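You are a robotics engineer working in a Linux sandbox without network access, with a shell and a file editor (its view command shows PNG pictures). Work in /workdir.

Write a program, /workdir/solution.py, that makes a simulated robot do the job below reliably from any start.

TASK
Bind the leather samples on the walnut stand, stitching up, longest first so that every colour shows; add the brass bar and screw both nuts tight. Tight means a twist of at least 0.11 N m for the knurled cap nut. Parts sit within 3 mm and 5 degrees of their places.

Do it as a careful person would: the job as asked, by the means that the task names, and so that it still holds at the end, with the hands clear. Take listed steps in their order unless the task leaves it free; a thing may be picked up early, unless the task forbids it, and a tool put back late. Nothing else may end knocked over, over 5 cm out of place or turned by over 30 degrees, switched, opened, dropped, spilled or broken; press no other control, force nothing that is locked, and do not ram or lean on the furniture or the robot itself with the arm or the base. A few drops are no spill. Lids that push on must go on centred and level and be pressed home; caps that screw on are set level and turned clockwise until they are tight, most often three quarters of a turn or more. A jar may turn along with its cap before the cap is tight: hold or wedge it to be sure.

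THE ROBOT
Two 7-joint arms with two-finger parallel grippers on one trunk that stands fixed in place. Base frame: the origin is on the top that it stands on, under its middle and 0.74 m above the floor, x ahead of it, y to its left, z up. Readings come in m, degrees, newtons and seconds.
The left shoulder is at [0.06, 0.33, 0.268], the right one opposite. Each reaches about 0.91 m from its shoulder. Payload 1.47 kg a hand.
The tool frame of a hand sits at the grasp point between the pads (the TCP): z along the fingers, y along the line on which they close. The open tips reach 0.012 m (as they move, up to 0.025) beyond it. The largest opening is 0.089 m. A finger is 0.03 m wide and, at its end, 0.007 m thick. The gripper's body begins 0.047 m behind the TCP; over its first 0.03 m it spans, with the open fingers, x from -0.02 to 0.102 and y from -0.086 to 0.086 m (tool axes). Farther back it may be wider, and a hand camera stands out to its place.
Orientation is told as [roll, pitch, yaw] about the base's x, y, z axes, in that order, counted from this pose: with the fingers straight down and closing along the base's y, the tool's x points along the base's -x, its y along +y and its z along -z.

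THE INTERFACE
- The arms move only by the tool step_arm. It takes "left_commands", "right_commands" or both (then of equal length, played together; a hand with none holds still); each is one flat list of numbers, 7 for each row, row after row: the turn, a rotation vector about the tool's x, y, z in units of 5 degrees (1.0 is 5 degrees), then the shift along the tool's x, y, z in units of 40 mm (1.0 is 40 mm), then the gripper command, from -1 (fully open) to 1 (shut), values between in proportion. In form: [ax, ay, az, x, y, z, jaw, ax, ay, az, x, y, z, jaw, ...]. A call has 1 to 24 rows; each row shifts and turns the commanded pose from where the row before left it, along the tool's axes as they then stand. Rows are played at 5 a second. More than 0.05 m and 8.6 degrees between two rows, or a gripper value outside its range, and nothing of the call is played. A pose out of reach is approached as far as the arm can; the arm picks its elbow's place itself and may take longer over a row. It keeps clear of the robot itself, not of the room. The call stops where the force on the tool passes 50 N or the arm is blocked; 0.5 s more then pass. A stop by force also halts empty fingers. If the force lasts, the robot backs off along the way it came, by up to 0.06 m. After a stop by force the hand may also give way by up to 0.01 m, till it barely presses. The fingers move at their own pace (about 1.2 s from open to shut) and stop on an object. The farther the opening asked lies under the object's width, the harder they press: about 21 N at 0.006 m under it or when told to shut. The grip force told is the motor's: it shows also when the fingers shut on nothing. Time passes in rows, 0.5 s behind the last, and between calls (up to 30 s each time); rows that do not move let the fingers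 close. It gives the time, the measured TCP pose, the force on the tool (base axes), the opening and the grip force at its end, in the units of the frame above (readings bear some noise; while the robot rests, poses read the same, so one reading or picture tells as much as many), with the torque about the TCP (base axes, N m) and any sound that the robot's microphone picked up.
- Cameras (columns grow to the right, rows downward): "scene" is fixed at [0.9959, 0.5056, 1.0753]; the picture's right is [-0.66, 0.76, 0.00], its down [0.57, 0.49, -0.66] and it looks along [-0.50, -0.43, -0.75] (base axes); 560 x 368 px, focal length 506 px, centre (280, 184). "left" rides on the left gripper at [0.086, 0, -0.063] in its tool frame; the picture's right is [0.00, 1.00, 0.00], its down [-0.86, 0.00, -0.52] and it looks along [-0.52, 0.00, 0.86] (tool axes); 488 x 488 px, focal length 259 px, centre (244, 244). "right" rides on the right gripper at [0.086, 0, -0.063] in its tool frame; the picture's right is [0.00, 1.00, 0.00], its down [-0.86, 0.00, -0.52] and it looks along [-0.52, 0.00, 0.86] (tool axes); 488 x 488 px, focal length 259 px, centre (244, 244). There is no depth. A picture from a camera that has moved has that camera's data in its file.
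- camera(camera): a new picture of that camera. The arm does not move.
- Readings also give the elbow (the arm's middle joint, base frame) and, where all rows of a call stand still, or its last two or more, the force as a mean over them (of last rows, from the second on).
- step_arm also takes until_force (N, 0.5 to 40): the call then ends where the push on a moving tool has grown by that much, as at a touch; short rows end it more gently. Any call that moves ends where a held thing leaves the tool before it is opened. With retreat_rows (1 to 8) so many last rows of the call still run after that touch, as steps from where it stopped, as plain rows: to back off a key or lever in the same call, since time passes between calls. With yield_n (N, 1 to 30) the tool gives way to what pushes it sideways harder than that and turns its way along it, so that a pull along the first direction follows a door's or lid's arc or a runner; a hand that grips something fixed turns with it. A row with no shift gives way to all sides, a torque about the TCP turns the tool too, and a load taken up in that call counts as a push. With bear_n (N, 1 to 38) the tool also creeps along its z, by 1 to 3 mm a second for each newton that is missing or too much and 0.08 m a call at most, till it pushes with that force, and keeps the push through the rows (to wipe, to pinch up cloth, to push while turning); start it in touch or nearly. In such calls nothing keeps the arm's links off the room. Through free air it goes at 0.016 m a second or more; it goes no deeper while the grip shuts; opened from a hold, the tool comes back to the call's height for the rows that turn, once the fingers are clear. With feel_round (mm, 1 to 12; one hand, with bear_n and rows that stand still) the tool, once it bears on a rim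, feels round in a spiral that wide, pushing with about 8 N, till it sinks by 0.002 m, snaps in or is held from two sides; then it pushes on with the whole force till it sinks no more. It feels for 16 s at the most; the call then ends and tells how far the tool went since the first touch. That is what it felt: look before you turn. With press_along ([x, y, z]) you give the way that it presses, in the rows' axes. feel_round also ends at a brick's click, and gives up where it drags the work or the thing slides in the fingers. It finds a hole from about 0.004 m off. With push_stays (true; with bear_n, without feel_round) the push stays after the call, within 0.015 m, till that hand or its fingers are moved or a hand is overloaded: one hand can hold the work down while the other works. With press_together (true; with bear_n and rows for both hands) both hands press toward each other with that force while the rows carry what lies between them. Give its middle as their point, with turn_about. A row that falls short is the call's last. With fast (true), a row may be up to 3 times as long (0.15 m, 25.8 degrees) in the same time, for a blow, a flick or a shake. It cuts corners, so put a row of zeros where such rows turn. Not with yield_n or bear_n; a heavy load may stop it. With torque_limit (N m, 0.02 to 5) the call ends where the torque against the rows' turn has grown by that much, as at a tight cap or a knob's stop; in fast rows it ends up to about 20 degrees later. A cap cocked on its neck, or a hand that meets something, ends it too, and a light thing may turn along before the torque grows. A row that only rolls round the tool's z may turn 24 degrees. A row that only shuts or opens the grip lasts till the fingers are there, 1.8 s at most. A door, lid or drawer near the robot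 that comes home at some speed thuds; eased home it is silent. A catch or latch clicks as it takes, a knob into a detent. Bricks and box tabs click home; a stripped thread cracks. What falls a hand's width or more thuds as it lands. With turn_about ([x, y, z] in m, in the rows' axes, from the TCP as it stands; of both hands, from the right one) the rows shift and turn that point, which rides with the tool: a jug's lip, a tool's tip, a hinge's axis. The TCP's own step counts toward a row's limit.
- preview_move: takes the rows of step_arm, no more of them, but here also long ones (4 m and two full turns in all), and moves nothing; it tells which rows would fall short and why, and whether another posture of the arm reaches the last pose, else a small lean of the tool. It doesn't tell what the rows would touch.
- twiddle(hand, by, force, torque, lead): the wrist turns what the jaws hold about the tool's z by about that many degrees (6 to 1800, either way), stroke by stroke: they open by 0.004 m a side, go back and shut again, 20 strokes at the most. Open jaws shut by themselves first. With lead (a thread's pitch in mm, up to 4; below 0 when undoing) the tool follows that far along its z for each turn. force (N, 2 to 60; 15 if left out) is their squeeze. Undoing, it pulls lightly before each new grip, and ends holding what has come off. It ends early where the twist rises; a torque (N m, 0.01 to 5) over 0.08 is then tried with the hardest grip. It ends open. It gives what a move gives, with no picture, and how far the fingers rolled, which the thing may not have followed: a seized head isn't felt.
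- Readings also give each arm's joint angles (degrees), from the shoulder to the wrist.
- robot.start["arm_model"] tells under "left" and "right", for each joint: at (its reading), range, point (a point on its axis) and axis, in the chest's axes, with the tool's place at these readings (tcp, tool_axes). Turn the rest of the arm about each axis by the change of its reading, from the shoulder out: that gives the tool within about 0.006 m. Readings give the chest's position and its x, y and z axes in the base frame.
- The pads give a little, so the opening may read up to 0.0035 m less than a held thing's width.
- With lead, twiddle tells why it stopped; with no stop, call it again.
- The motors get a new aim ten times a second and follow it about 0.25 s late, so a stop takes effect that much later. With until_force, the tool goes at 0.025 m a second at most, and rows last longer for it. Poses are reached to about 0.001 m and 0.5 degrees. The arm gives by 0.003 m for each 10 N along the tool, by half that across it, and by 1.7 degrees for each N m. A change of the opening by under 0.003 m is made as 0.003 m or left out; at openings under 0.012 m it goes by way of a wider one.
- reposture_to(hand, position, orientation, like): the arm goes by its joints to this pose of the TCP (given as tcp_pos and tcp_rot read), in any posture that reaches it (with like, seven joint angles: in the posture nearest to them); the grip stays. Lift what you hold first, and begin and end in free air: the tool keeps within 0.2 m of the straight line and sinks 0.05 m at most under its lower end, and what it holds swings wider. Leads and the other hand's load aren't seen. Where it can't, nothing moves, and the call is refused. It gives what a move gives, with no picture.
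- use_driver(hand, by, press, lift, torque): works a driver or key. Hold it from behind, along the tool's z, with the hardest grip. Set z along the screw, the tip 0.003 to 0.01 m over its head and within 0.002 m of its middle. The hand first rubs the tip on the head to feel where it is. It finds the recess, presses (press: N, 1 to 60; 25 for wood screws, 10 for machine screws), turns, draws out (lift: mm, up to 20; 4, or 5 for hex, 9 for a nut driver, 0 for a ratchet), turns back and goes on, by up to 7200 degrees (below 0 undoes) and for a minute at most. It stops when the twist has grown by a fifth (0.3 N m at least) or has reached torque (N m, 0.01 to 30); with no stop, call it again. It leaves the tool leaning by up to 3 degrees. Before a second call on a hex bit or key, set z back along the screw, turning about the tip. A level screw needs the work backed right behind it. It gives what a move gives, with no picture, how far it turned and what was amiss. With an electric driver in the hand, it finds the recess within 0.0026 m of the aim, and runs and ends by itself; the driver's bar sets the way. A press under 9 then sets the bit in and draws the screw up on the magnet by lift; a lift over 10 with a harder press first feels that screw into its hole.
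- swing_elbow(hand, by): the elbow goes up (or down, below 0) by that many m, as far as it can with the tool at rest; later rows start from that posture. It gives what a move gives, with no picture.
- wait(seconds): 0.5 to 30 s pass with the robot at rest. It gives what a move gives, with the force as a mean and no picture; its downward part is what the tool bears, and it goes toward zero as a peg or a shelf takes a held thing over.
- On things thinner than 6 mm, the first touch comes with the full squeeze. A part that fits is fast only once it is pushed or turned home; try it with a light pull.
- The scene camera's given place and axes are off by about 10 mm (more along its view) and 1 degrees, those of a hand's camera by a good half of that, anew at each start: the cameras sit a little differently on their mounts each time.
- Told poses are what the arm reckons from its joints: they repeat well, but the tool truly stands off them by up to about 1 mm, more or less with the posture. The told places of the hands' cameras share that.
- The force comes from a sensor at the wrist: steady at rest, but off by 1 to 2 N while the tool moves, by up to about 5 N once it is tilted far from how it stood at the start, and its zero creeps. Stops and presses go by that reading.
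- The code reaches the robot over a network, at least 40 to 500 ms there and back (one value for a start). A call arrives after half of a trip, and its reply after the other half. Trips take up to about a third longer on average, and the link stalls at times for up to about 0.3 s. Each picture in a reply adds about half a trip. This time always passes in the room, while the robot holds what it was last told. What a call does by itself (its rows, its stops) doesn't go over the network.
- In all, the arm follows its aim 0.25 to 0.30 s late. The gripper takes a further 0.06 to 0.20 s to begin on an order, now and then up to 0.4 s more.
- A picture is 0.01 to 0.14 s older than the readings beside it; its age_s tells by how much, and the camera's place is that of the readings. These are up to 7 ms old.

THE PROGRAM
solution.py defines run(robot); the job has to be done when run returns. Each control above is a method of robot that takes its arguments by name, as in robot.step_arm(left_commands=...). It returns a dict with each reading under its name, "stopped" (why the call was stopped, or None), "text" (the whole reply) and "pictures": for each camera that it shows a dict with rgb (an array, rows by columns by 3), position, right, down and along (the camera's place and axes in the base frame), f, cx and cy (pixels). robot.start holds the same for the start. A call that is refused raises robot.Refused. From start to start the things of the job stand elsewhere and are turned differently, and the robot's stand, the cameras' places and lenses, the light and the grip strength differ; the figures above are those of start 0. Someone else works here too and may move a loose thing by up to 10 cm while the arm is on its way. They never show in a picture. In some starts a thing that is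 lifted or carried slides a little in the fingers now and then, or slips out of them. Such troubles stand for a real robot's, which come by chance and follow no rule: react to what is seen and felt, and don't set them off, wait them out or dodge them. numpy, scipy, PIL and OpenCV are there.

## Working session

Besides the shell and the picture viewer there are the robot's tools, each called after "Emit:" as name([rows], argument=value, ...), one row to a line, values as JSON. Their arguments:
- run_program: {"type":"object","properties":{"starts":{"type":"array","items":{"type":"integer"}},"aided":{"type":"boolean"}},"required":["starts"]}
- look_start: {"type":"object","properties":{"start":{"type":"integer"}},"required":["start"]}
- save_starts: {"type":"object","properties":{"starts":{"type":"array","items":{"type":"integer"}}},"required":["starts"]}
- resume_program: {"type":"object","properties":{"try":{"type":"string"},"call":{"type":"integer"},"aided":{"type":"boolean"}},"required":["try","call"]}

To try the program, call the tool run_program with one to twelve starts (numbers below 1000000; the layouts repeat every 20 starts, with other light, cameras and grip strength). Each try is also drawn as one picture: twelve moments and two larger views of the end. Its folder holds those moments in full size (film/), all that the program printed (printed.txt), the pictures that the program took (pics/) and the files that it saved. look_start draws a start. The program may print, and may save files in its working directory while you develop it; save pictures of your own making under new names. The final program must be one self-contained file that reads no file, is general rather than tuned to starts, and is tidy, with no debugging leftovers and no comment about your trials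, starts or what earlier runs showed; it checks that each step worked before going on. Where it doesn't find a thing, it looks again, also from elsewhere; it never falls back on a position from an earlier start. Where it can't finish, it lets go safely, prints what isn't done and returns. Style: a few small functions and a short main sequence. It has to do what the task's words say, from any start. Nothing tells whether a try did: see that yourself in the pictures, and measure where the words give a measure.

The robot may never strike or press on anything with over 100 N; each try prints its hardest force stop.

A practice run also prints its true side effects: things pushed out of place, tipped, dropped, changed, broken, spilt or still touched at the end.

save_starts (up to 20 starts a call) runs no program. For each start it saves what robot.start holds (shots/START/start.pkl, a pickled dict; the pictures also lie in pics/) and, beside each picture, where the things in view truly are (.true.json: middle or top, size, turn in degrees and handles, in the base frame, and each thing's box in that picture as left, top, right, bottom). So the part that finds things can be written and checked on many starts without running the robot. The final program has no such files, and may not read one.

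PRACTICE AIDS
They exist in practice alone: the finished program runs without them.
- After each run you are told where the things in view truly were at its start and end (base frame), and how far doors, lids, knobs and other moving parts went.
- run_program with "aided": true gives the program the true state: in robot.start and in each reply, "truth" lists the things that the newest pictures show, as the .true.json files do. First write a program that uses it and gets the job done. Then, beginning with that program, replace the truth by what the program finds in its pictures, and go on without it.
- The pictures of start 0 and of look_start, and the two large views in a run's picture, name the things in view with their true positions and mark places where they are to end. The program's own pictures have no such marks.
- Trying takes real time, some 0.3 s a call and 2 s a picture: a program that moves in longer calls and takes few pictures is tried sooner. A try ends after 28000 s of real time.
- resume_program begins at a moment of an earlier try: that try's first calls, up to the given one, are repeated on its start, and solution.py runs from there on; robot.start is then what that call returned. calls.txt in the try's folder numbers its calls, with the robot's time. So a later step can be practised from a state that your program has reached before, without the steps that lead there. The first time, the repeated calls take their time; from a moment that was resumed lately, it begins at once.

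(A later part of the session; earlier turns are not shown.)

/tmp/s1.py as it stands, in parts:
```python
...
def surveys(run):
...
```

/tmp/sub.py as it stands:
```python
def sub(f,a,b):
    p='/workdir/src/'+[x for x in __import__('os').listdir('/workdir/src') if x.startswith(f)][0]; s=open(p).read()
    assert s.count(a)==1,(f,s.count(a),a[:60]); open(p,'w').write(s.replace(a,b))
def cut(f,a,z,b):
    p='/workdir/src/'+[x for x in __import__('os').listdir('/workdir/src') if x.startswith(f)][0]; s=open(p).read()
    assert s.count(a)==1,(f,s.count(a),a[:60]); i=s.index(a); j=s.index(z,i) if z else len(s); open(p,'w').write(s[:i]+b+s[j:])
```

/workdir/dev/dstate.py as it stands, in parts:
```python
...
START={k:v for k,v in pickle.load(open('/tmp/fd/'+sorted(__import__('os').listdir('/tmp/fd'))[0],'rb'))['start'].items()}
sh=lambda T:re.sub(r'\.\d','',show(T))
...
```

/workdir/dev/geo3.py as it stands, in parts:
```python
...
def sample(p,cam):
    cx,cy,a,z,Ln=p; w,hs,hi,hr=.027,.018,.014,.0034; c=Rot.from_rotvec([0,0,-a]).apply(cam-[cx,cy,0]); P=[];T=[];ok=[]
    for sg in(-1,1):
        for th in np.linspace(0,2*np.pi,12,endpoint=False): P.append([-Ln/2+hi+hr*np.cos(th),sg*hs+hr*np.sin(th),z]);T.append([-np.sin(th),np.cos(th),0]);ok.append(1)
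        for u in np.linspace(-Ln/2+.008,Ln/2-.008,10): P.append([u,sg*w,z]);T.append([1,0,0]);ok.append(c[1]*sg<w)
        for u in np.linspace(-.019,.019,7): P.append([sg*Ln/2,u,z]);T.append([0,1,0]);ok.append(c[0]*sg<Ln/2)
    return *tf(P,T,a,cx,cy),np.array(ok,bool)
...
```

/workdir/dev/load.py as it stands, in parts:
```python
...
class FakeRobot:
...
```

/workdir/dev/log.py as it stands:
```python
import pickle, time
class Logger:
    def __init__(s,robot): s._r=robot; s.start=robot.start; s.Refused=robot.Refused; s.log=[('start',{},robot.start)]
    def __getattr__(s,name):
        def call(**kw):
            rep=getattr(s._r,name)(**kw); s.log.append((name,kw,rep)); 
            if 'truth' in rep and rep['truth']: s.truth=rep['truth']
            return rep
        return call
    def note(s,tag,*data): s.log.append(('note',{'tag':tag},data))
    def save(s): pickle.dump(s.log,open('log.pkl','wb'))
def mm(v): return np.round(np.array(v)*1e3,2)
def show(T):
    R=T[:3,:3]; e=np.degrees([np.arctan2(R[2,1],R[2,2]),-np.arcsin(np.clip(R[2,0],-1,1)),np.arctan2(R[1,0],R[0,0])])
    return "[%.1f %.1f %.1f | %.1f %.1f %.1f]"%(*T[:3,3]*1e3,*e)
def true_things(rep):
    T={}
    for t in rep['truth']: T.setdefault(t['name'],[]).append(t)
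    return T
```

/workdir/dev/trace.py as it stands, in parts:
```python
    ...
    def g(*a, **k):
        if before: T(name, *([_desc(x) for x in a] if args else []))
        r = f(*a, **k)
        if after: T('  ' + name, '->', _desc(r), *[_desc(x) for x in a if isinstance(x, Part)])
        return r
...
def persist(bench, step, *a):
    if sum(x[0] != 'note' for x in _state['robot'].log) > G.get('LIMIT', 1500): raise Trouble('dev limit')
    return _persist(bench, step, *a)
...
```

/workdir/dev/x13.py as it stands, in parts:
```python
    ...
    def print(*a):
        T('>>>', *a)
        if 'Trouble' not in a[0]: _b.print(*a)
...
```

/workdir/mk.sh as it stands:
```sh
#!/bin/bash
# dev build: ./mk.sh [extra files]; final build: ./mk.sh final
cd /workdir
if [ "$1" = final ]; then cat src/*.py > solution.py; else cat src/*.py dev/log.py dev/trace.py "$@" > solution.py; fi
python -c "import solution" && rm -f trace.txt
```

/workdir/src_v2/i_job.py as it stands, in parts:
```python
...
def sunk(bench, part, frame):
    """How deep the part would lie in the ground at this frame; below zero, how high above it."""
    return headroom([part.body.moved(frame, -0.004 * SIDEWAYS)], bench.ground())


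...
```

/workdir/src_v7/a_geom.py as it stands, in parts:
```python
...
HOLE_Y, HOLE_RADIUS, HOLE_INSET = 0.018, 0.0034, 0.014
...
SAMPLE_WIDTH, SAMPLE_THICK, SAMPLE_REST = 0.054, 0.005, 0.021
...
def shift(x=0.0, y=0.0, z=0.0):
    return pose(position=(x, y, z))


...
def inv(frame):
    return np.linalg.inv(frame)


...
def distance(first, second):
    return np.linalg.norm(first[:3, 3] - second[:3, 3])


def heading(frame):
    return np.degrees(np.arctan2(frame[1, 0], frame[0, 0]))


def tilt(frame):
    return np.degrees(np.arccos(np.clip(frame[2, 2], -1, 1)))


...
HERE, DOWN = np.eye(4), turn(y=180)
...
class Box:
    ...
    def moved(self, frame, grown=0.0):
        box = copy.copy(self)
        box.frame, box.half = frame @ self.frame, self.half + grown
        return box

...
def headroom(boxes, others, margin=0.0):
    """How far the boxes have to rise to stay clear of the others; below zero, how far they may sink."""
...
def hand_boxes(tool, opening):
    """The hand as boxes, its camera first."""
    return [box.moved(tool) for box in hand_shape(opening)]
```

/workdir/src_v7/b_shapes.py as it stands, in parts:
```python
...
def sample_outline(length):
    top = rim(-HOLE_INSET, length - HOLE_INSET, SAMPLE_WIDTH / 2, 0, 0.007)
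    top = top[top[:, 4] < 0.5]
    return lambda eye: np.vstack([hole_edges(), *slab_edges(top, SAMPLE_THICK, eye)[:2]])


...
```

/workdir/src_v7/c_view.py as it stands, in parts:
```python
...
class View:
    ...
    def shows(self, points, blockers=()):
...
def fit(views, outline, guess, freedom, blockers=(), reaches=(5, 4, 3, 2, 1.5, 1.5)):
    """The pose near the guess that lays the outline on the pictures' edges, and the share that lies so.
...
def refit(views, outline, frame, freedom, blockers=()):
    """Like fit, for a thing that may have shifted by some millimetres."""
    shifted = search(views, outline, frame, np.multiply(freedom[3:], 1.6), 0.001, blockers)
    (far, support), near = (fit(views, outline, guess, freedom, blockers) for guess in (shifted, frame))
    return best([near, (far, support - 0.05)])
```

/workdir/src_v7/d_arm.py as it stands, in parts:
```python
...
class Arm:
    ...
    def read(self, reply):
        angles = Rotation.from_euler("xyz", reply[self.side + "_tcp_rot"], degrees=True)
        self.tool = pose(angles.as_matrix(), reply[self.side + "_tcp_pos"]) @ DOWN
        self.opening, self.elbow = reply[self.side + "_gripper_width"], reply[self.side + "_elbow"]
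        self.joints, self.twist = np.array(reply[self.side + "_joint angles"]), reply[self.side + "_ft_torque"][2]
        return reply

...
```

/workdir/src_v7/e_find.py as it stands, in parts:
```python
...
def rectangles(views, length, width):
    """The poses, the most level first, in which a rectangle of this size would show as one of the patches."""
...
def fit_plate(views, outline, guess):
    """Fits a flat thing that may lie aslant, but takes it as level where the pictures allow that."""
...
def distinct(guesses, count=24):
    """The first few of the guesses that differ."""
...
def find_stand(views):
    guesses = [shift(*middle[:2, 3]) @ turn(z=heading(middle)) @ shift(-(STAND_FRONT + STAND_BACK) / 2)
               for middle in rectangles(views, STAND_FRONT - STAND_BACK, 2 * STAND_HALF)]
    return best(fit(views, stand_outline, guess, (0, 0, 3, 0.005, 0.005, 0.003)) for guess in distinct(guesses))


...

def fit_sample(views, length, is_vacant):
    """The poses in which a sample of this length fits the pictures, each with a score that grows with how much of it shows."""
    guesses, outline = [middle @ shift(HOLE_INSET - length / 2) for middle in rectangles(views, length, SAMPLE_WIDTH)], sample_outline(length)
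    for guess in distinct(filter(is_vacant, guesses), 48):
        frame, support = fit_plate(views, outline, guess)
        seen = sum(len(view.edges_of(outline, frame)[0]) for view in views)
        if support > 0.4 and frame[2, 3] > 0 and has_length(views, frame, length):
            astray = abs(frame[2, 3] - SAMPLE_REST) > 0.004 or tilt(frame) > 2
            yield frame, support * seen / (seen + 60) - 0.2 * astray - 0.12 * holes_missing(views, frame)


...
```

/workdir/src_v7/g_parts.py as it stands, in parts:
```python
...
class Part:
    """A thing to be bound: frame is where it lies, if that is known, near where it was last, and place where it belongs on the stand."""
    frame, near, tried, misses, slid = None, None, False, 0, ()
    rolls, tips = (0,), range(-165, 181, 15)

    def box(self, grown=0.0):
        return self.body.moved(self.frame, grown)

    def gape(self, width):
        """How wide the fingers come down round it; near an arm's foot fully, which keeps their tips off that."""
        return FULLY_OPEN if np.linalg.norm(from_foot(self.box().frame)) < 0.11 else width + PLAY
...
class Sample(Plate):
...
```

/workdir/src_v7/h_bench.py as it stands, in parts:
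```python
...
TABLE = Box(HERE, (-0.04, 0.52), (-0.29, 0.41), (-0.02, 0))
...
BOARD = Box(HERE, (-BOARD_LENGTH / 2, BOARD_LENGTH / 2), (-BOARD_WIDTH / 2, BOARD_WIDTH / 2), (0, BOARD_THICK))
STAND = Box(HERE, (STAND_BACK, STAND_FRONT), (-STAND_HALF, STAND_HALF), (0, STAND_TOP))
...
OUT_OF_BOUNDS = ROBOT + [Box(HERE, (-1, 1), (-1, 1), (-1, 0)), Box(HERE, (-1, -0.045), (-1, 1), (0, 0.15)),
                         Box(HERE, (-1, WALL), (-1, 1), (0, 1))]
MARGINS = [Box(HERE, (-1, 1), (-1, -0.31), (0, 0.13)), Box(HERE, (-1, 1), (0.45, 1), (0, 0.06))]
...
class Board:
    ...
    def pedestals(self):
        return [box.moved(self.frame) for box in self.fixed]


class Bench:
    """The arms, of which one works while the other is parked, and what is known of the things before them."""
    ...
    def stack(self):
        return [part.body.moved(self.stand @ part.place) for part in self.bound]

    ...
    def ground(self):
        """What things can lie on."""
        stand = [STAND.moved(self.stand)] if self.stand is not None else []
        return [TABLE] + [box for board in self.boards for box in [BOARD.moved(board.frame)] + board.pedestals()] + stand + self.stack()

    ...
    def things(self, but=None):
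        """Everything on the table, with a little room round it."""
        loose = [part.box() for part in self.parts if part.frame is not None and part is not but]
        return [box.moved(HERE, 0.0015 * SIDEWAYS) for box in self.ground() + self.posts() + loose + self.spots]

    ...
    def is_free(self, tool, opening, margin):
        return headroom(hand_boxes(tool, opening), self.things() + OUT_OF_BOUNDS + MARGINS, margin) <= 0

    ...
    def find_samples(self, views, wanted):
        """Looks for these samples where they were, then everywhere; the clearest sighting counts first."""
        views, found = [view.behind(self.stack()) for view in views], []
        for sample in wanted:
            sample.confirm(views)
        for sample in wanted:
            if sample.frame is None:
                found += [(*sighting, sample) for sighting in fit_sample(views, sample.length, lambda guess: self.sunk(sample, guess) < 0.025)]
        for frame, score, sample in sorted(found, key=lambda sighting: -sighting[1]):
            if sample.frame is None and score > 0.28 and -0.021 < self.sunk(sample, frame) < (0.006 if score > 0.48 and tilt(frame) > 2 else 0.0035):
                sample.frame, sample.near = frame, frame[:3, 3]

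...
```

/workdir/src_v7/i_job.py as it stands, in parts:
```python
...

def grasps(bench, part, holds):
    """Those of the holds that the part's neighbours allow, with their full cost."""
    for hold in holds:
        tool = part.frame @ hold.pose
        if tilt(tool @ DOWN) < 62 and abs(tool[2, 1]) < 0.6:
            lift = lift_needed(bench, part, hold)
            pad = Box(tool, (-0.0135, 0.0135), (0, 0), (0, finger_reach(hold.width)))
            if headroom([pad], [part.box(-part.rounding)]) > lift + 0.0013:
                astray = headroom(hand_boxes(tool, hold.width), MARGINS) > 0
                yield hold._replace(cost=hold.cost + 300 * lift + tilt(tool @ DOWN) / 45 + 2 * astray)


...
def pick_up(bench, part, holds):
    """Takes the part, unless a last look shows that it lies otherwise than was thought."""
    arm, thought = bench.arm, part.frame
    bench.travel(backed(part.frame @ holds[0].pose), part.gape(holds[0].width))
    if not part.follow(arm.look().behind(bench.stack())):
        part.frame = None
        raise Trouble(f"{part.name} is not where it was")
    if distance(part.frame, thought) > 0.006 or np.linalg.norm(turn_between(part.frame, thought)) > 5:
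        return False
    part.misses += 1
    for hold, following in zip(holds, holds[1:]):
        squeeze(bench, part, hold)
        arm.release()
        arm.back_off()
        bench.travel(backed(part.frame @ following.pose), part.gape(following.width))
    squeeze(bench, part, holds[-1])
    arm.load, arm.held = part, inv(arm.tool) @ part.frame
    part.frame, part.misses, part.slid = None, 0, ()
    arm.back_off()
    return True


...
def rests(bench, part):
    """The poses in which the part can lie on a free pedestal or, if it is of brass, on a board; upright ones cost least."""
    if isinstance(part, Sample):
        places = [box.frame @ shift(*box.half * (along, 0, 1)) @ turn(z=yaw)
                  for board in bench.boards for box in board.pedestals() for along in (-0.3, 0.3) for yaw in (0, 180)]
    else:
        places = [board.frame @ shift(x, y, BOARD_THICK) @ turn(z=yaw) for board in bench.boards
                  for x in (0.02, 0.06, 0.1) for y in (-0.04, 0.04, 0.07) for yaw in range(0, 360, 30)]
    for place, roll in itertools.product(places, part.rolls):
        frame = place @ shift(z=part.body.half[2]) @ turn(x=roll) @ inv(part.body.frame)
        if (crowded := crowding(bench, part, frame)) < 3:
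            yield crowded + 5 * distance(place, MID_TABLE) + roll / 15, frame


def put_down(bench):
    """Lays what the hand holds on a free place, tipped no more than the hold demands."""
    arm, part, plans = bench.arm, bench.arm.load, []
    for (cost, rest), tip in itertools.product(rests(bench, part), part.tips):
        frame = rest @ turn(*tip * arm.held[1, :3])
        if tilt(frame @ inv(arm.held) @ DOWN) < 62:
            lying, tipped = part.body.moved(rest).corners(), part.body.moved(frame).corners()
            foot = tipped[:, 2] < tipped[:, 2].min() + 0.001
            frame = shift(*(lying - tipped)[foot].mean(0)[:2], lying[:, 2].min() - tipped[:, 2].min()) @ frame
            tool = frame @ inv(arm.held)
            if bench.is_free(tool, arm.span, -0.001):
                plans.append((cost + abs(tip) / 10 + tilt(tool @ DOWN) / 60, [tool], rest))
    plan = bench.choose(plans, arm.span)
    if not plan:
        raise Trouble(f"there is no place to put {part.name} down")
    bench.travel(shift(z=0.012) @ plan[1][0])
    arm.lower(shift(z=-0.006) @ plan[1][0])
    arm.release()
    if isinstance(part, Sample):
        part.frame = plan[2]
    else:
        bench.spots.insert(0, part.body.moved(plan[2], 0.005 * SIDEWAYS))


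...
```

View /workdir/m.png

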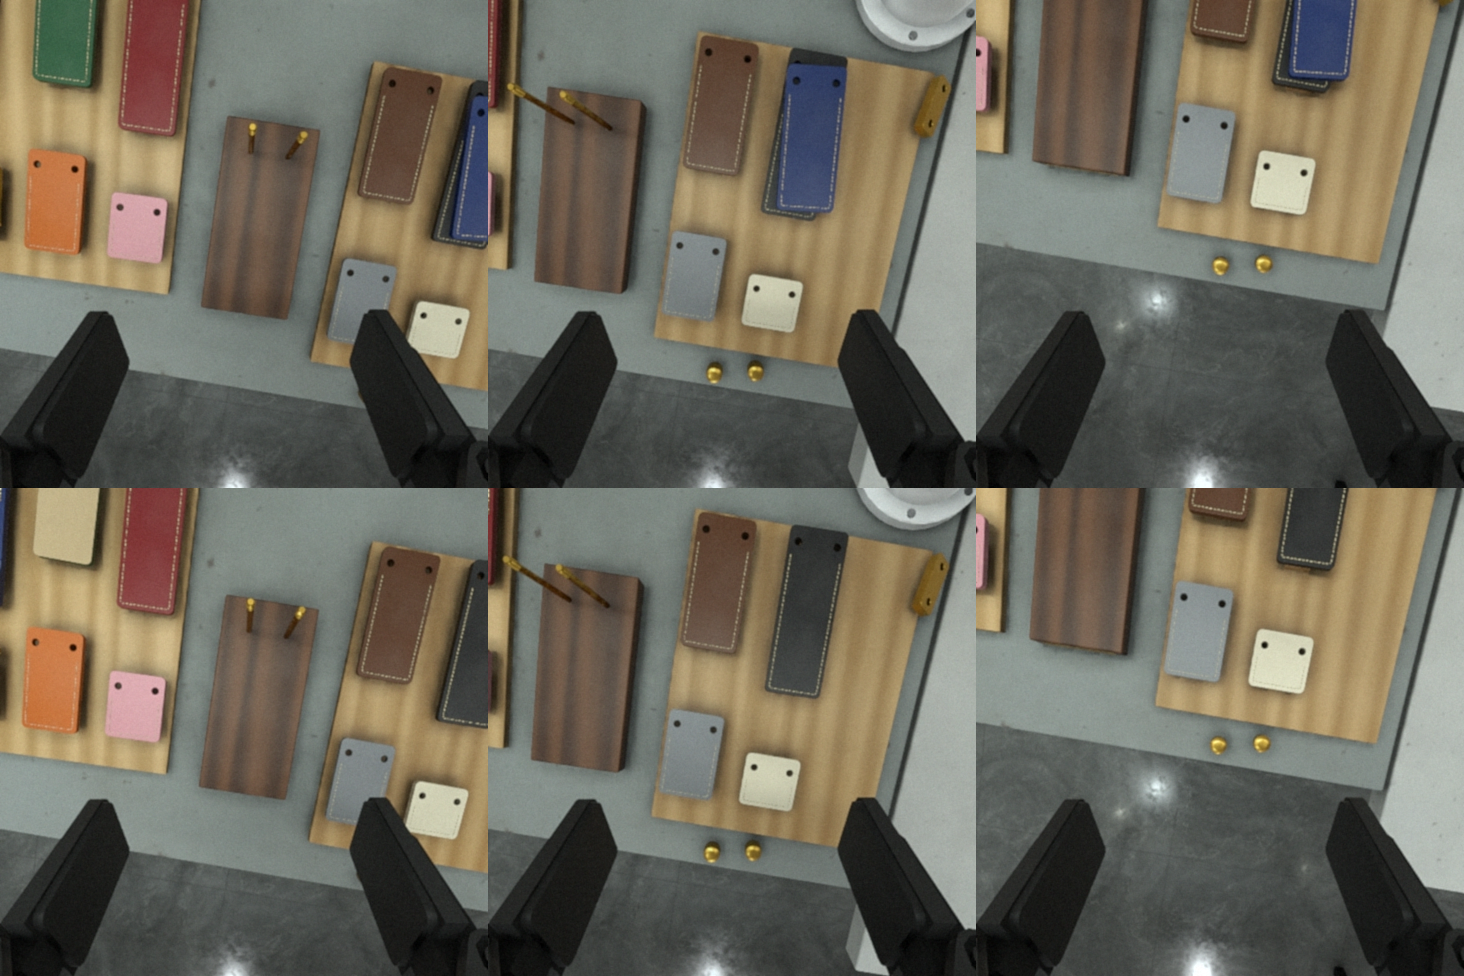

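```bash
cd /workdir && cat > /tmp/s3.py <<'E'
exec(open('/tmp/s1.py').read().split("if __name__")[0])
for call,views,truth in surveys('041_start89'):
    if call==198: continue
    s=Sample(0); t=truth['black leather sample']
    F=sorted(fit_sample(views,s.length,lambda g:True),key=lambda f:-f[1])
    print(call,t['centre'],[(sh(f),round(float(sc),2)) for f,sc in F[:3]])
    G=[m@shift(HOLE_INSET-s.length/2) for m in rectangles(views,s.length,SAMPLE_WIDTH)]
    near=[g for g in distinct(G,500) if distance(g@s.body.frame,shift(*t['centre']))<0.03 and abs(heading(g))<90]
    print('   ',len(distinct(G,500)),[sh(g) for g in near[:4]])
    if F:
        f=F[0][0]; r=refit(views,s.outline,f,(0,0,3,.003,.003,.005)); q=fit(views,s.outline,shift(z=SAMPLE_REST-f[2,3])@f,(0,0,3,.005,.005,.002)); print('    sup %.2f'%fit(views,s.outline,f,[0]*6)[1],'refit',sh(r[0]),'%.2f'%r[1],'rest',sh(q[0]),'%.2f'%q[1])
E
python /tmp/s3.py
```

```text
65 [0.228, 0.245, 0.019] [('[166 246 22 | 0 -0 -0]', 0.61), ('[165 246 21 | -0 -0 -0]', 0.61), ('[289 246 17 | -9 0 179]', 0.16)]
    35 ['[165 246 20 | 0 -0 -0]', '[158 251 7 | 0 1 -0]', '[159 246 8 | -13 7 2]', '[183 234 45 | 49 27 9]']
    sup 0.80 refit [165 246 21 | 0 -0 -0] 0.79 rest [165 246 21 | 0 -0 -0] 0.77
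127 [0.228, 0.245, 0.019] [('[164 247 16 | 0 -0 -0]', 0.38), ('[164 246 16 | 0 -0 0]', 0.38), ('[163 247 15 | -0 -0 -0]', 0.34)]
    33 ['[166 245 19 | 2 0 -0]', '[159 250 6 | -4 1 -0]', '[169 242 23 | -8 -2 -2]']
    sup 0.76 refit [164 247 16 | 0 -0 -0] 0.73 rest [165 246 18 | 0 -0 -0] 0.70
287 [0.224, 0.249, 0.019] [('[158 250 13 | -0 -0 1]', 0.34), ('[157 251 12 | -0 -0 1]', 0.31), ('[287 252 14 | 0 0 -178]', 0.04)]
    29 ['[163 246 20 | -1 -0 0]', '[154 251 8 | -5 2 2]']
    sup 0.69 refit [158 250 14 | -0 -0 1] 0.72 rest [155 248 19 | -0 -0 1] 0.31
358 [0.224, 0.249, 0.019] []
    32 []
```

```bash
cd /workdir && python - <<'E'
exec(open('/tmp/sub.py').read())
cut('e_','def fit_sample(','        seen = sum(','''def fit_sample(views, length, sunk):
    """The poses in which a sample of this length fits the pictures, each with a score that grows with how much of it shows.

    sunk tells for a pose how deep in the ground the sample would lie."""
    guesses, outline = [middle @ shift(HOLE_INSET - length / 2) for middle in rectangles(views, length, SAMPLE_WIDTH)], sample_outline(length)
    for guess in distinct([guess for guess in guesses if sunk(guess) < 0.025], 48):
        frame, support = fit_plate(views, outline, guess)
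        if support > 0.4 and tilt(frame) < 2 and 0.002 < sunk(frame) < 0.01:
            frame, support = refit(views, outline, shift(z=sunk(frame)) @ frame, (0, 0, 3, 0.005, 0.005, 0))
''')
sub('h_','fit_sample(views, sample.length, lambda guess: self.sunk(sample, guess) < 0.025)','fit_sample(views, sample.length, functools.partial(self.sunk, sample))')
sub('h_','''        """What things can lie on."""
        stand = [STAND.moved(self.stand)] if self.stand is not None else []
        return [TABLE] + [box for board in self.boards for box in [BOARD.moved(board.frame)] + board.pedestals()] + stand + self.stack()''',
'''        """What things can lie on; until the boards are found, a pedestal may be anywhere."""
        boards = [box for board in self.boards for box in [BOARD.moved(board.frame)] + board.pedestals()]
        stand = [STAND.moved(self.stand)] if self.stand is not None else []
        return [TABLE] + (boards or [TABLE.moved(shift(z=SAMPLE_REST - SAMPLE_THICK))]) + stand + self.stack()''')
sub('g_','frame, near, tried, misses, slid = None, None, False, 0, ()','frame, near, lay, tried, misses, slid = None, None, None, False, 0, ()')
sub('i_','''    part.frame, part.misses, part.slid = None, 0, ()''','''    part.frame, part.lay, part.misses, part.slid = None, part.frame, 0, ()''')
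sub('i_','''tipped no more than the hold demands."""
    arm, part, plans = bench.arm, bench.arm.load, []
''','''tipped no more than the hold demands, or else back where it lay."""
    arm, part = bench.arm, bench.arm.load
    plans = [(30, [part.lay @ inv(arm.held)], part.lay)]
''')
sub('i_','''            if bench.is_free(tool, arm.span, -0.001):
                plans.append((cost + abs(tip) / 10 + tilt(tool @ DOWN) / 60, [tool], rest))''','''            if headroom(hand_boxes(tool, arm.span), bench.things() + OUT_OF_BOUNDS, -0.001) <= 0:
                plans.append((cost + abs(tip) / 10 + strain(tool, arm.span), [tool], rest))''')
sub('i_','''                astray = headroom(hand_boxes(tool, hold.width), MARGINS) > 0
                yield hold._replace(cost=hold.cost + 300 * lift + tilt(tool @ DOWN) / 45 + 2 * astray)''','''                yield hold._replace(cost=hold.cost + 300 * lift + strain(tool, hold.width))''')
sub('i_','''def grasps(bench''','''def strain(tool, opening):
    """The cost of a hand that leans, or that comes near the things beside the table."""
    return tilt(tool @ DOWN) / 45 + 2 * (headroom(hand_boxes(tool, opening), MARGINS) > 0)


def grasps(bench''')
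sub('i_','for along in (-0.3, 0.3)','for along in (-0.3, 0, 0.3)')
E
sed -i 's/\bstrain(/hand_cost(/g' src/i_job.py; grep -n "hand_cost" src/*.py | cut -c1-60
cat > /tmp/s3.py <<'E'
exec(open('/tmp/s1.py').read().split("if __name__")[0])
for run in sys.argv[1:]:
  for call,views,truth in itertools.islice(surveys(run),4):
    b=Bench(FakeRobot(START)); b.find_stand(views); b.find_samples(views,b.samples); out=[]
    for k,s in enumerate(b.samples):
        t=truth.get(COL[k]+' leather sample')
        if t and abs(t['centre'][2]-0.019)<0.002: out.append('miss%d'%(k+1) if s.frame is None else '%.0f'%(np.linalg.norm(s.box().frame[:3,3]-t['centre'])*1e3))
    print(run,call,*out,flush=True)
E
(python /tmp/s3.py 041_start89 041_start85 > /tmp/o1 2>&1 & python /tmp/s3.py 041_start91 041_start80 > /tmp/o2 2>&1; wait); cat /tmp/o1 /tmp/o2
```

```text
src/i_job.py:38:def hand_cost(tool, opening):
src/i_job.py:51:                yield hold._replace(cost=hol
src/i_job.py:143:                plans.append((cost + abs(ti
041_start89 65 1 2 2 2 2 1 1 1 2 2
041_start89 127 1 2 1 1 1 1 1 0 1 1
041_start89 198 miss1 3 1 3 1 1 1 1 1
041_start89 287 1 2 1 1 2 1 1 1 miss9 1
041_start85 70 1 2 1 2 3 2 1 2 2 1
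041_start85 171 2 2 2 1 2 2 1 2 2 2
041_start91 71 2 2 1 2 1 1 1 1 1 1
041_start91 137 1 1 1 1 1 1 1 1 1 1
041_start91 216 1 1 2 1 1 1 1 1 1 1
041_start91 298 1 1 1 2 2 1 2 1 1
041_start80 69 1 1 1 1 0 1 1 2 1 1
041_start80 141 1 1 1 1 2 1 1 3 1 0
041_start80 225 2 1 3 2 2 1 1 2 0 0
```

```bash
cd /workdir && sed -i "s/G.get('LIMIT', 1500)/G.get('LIMIT', 2200)/g" dev/trace.py && ./mk.sh && rm -f runs/039_*/log.pkl && df -h /workdir | tail -1
```

```text
/dev/vda        252G  6.0G   76G   8% /
```

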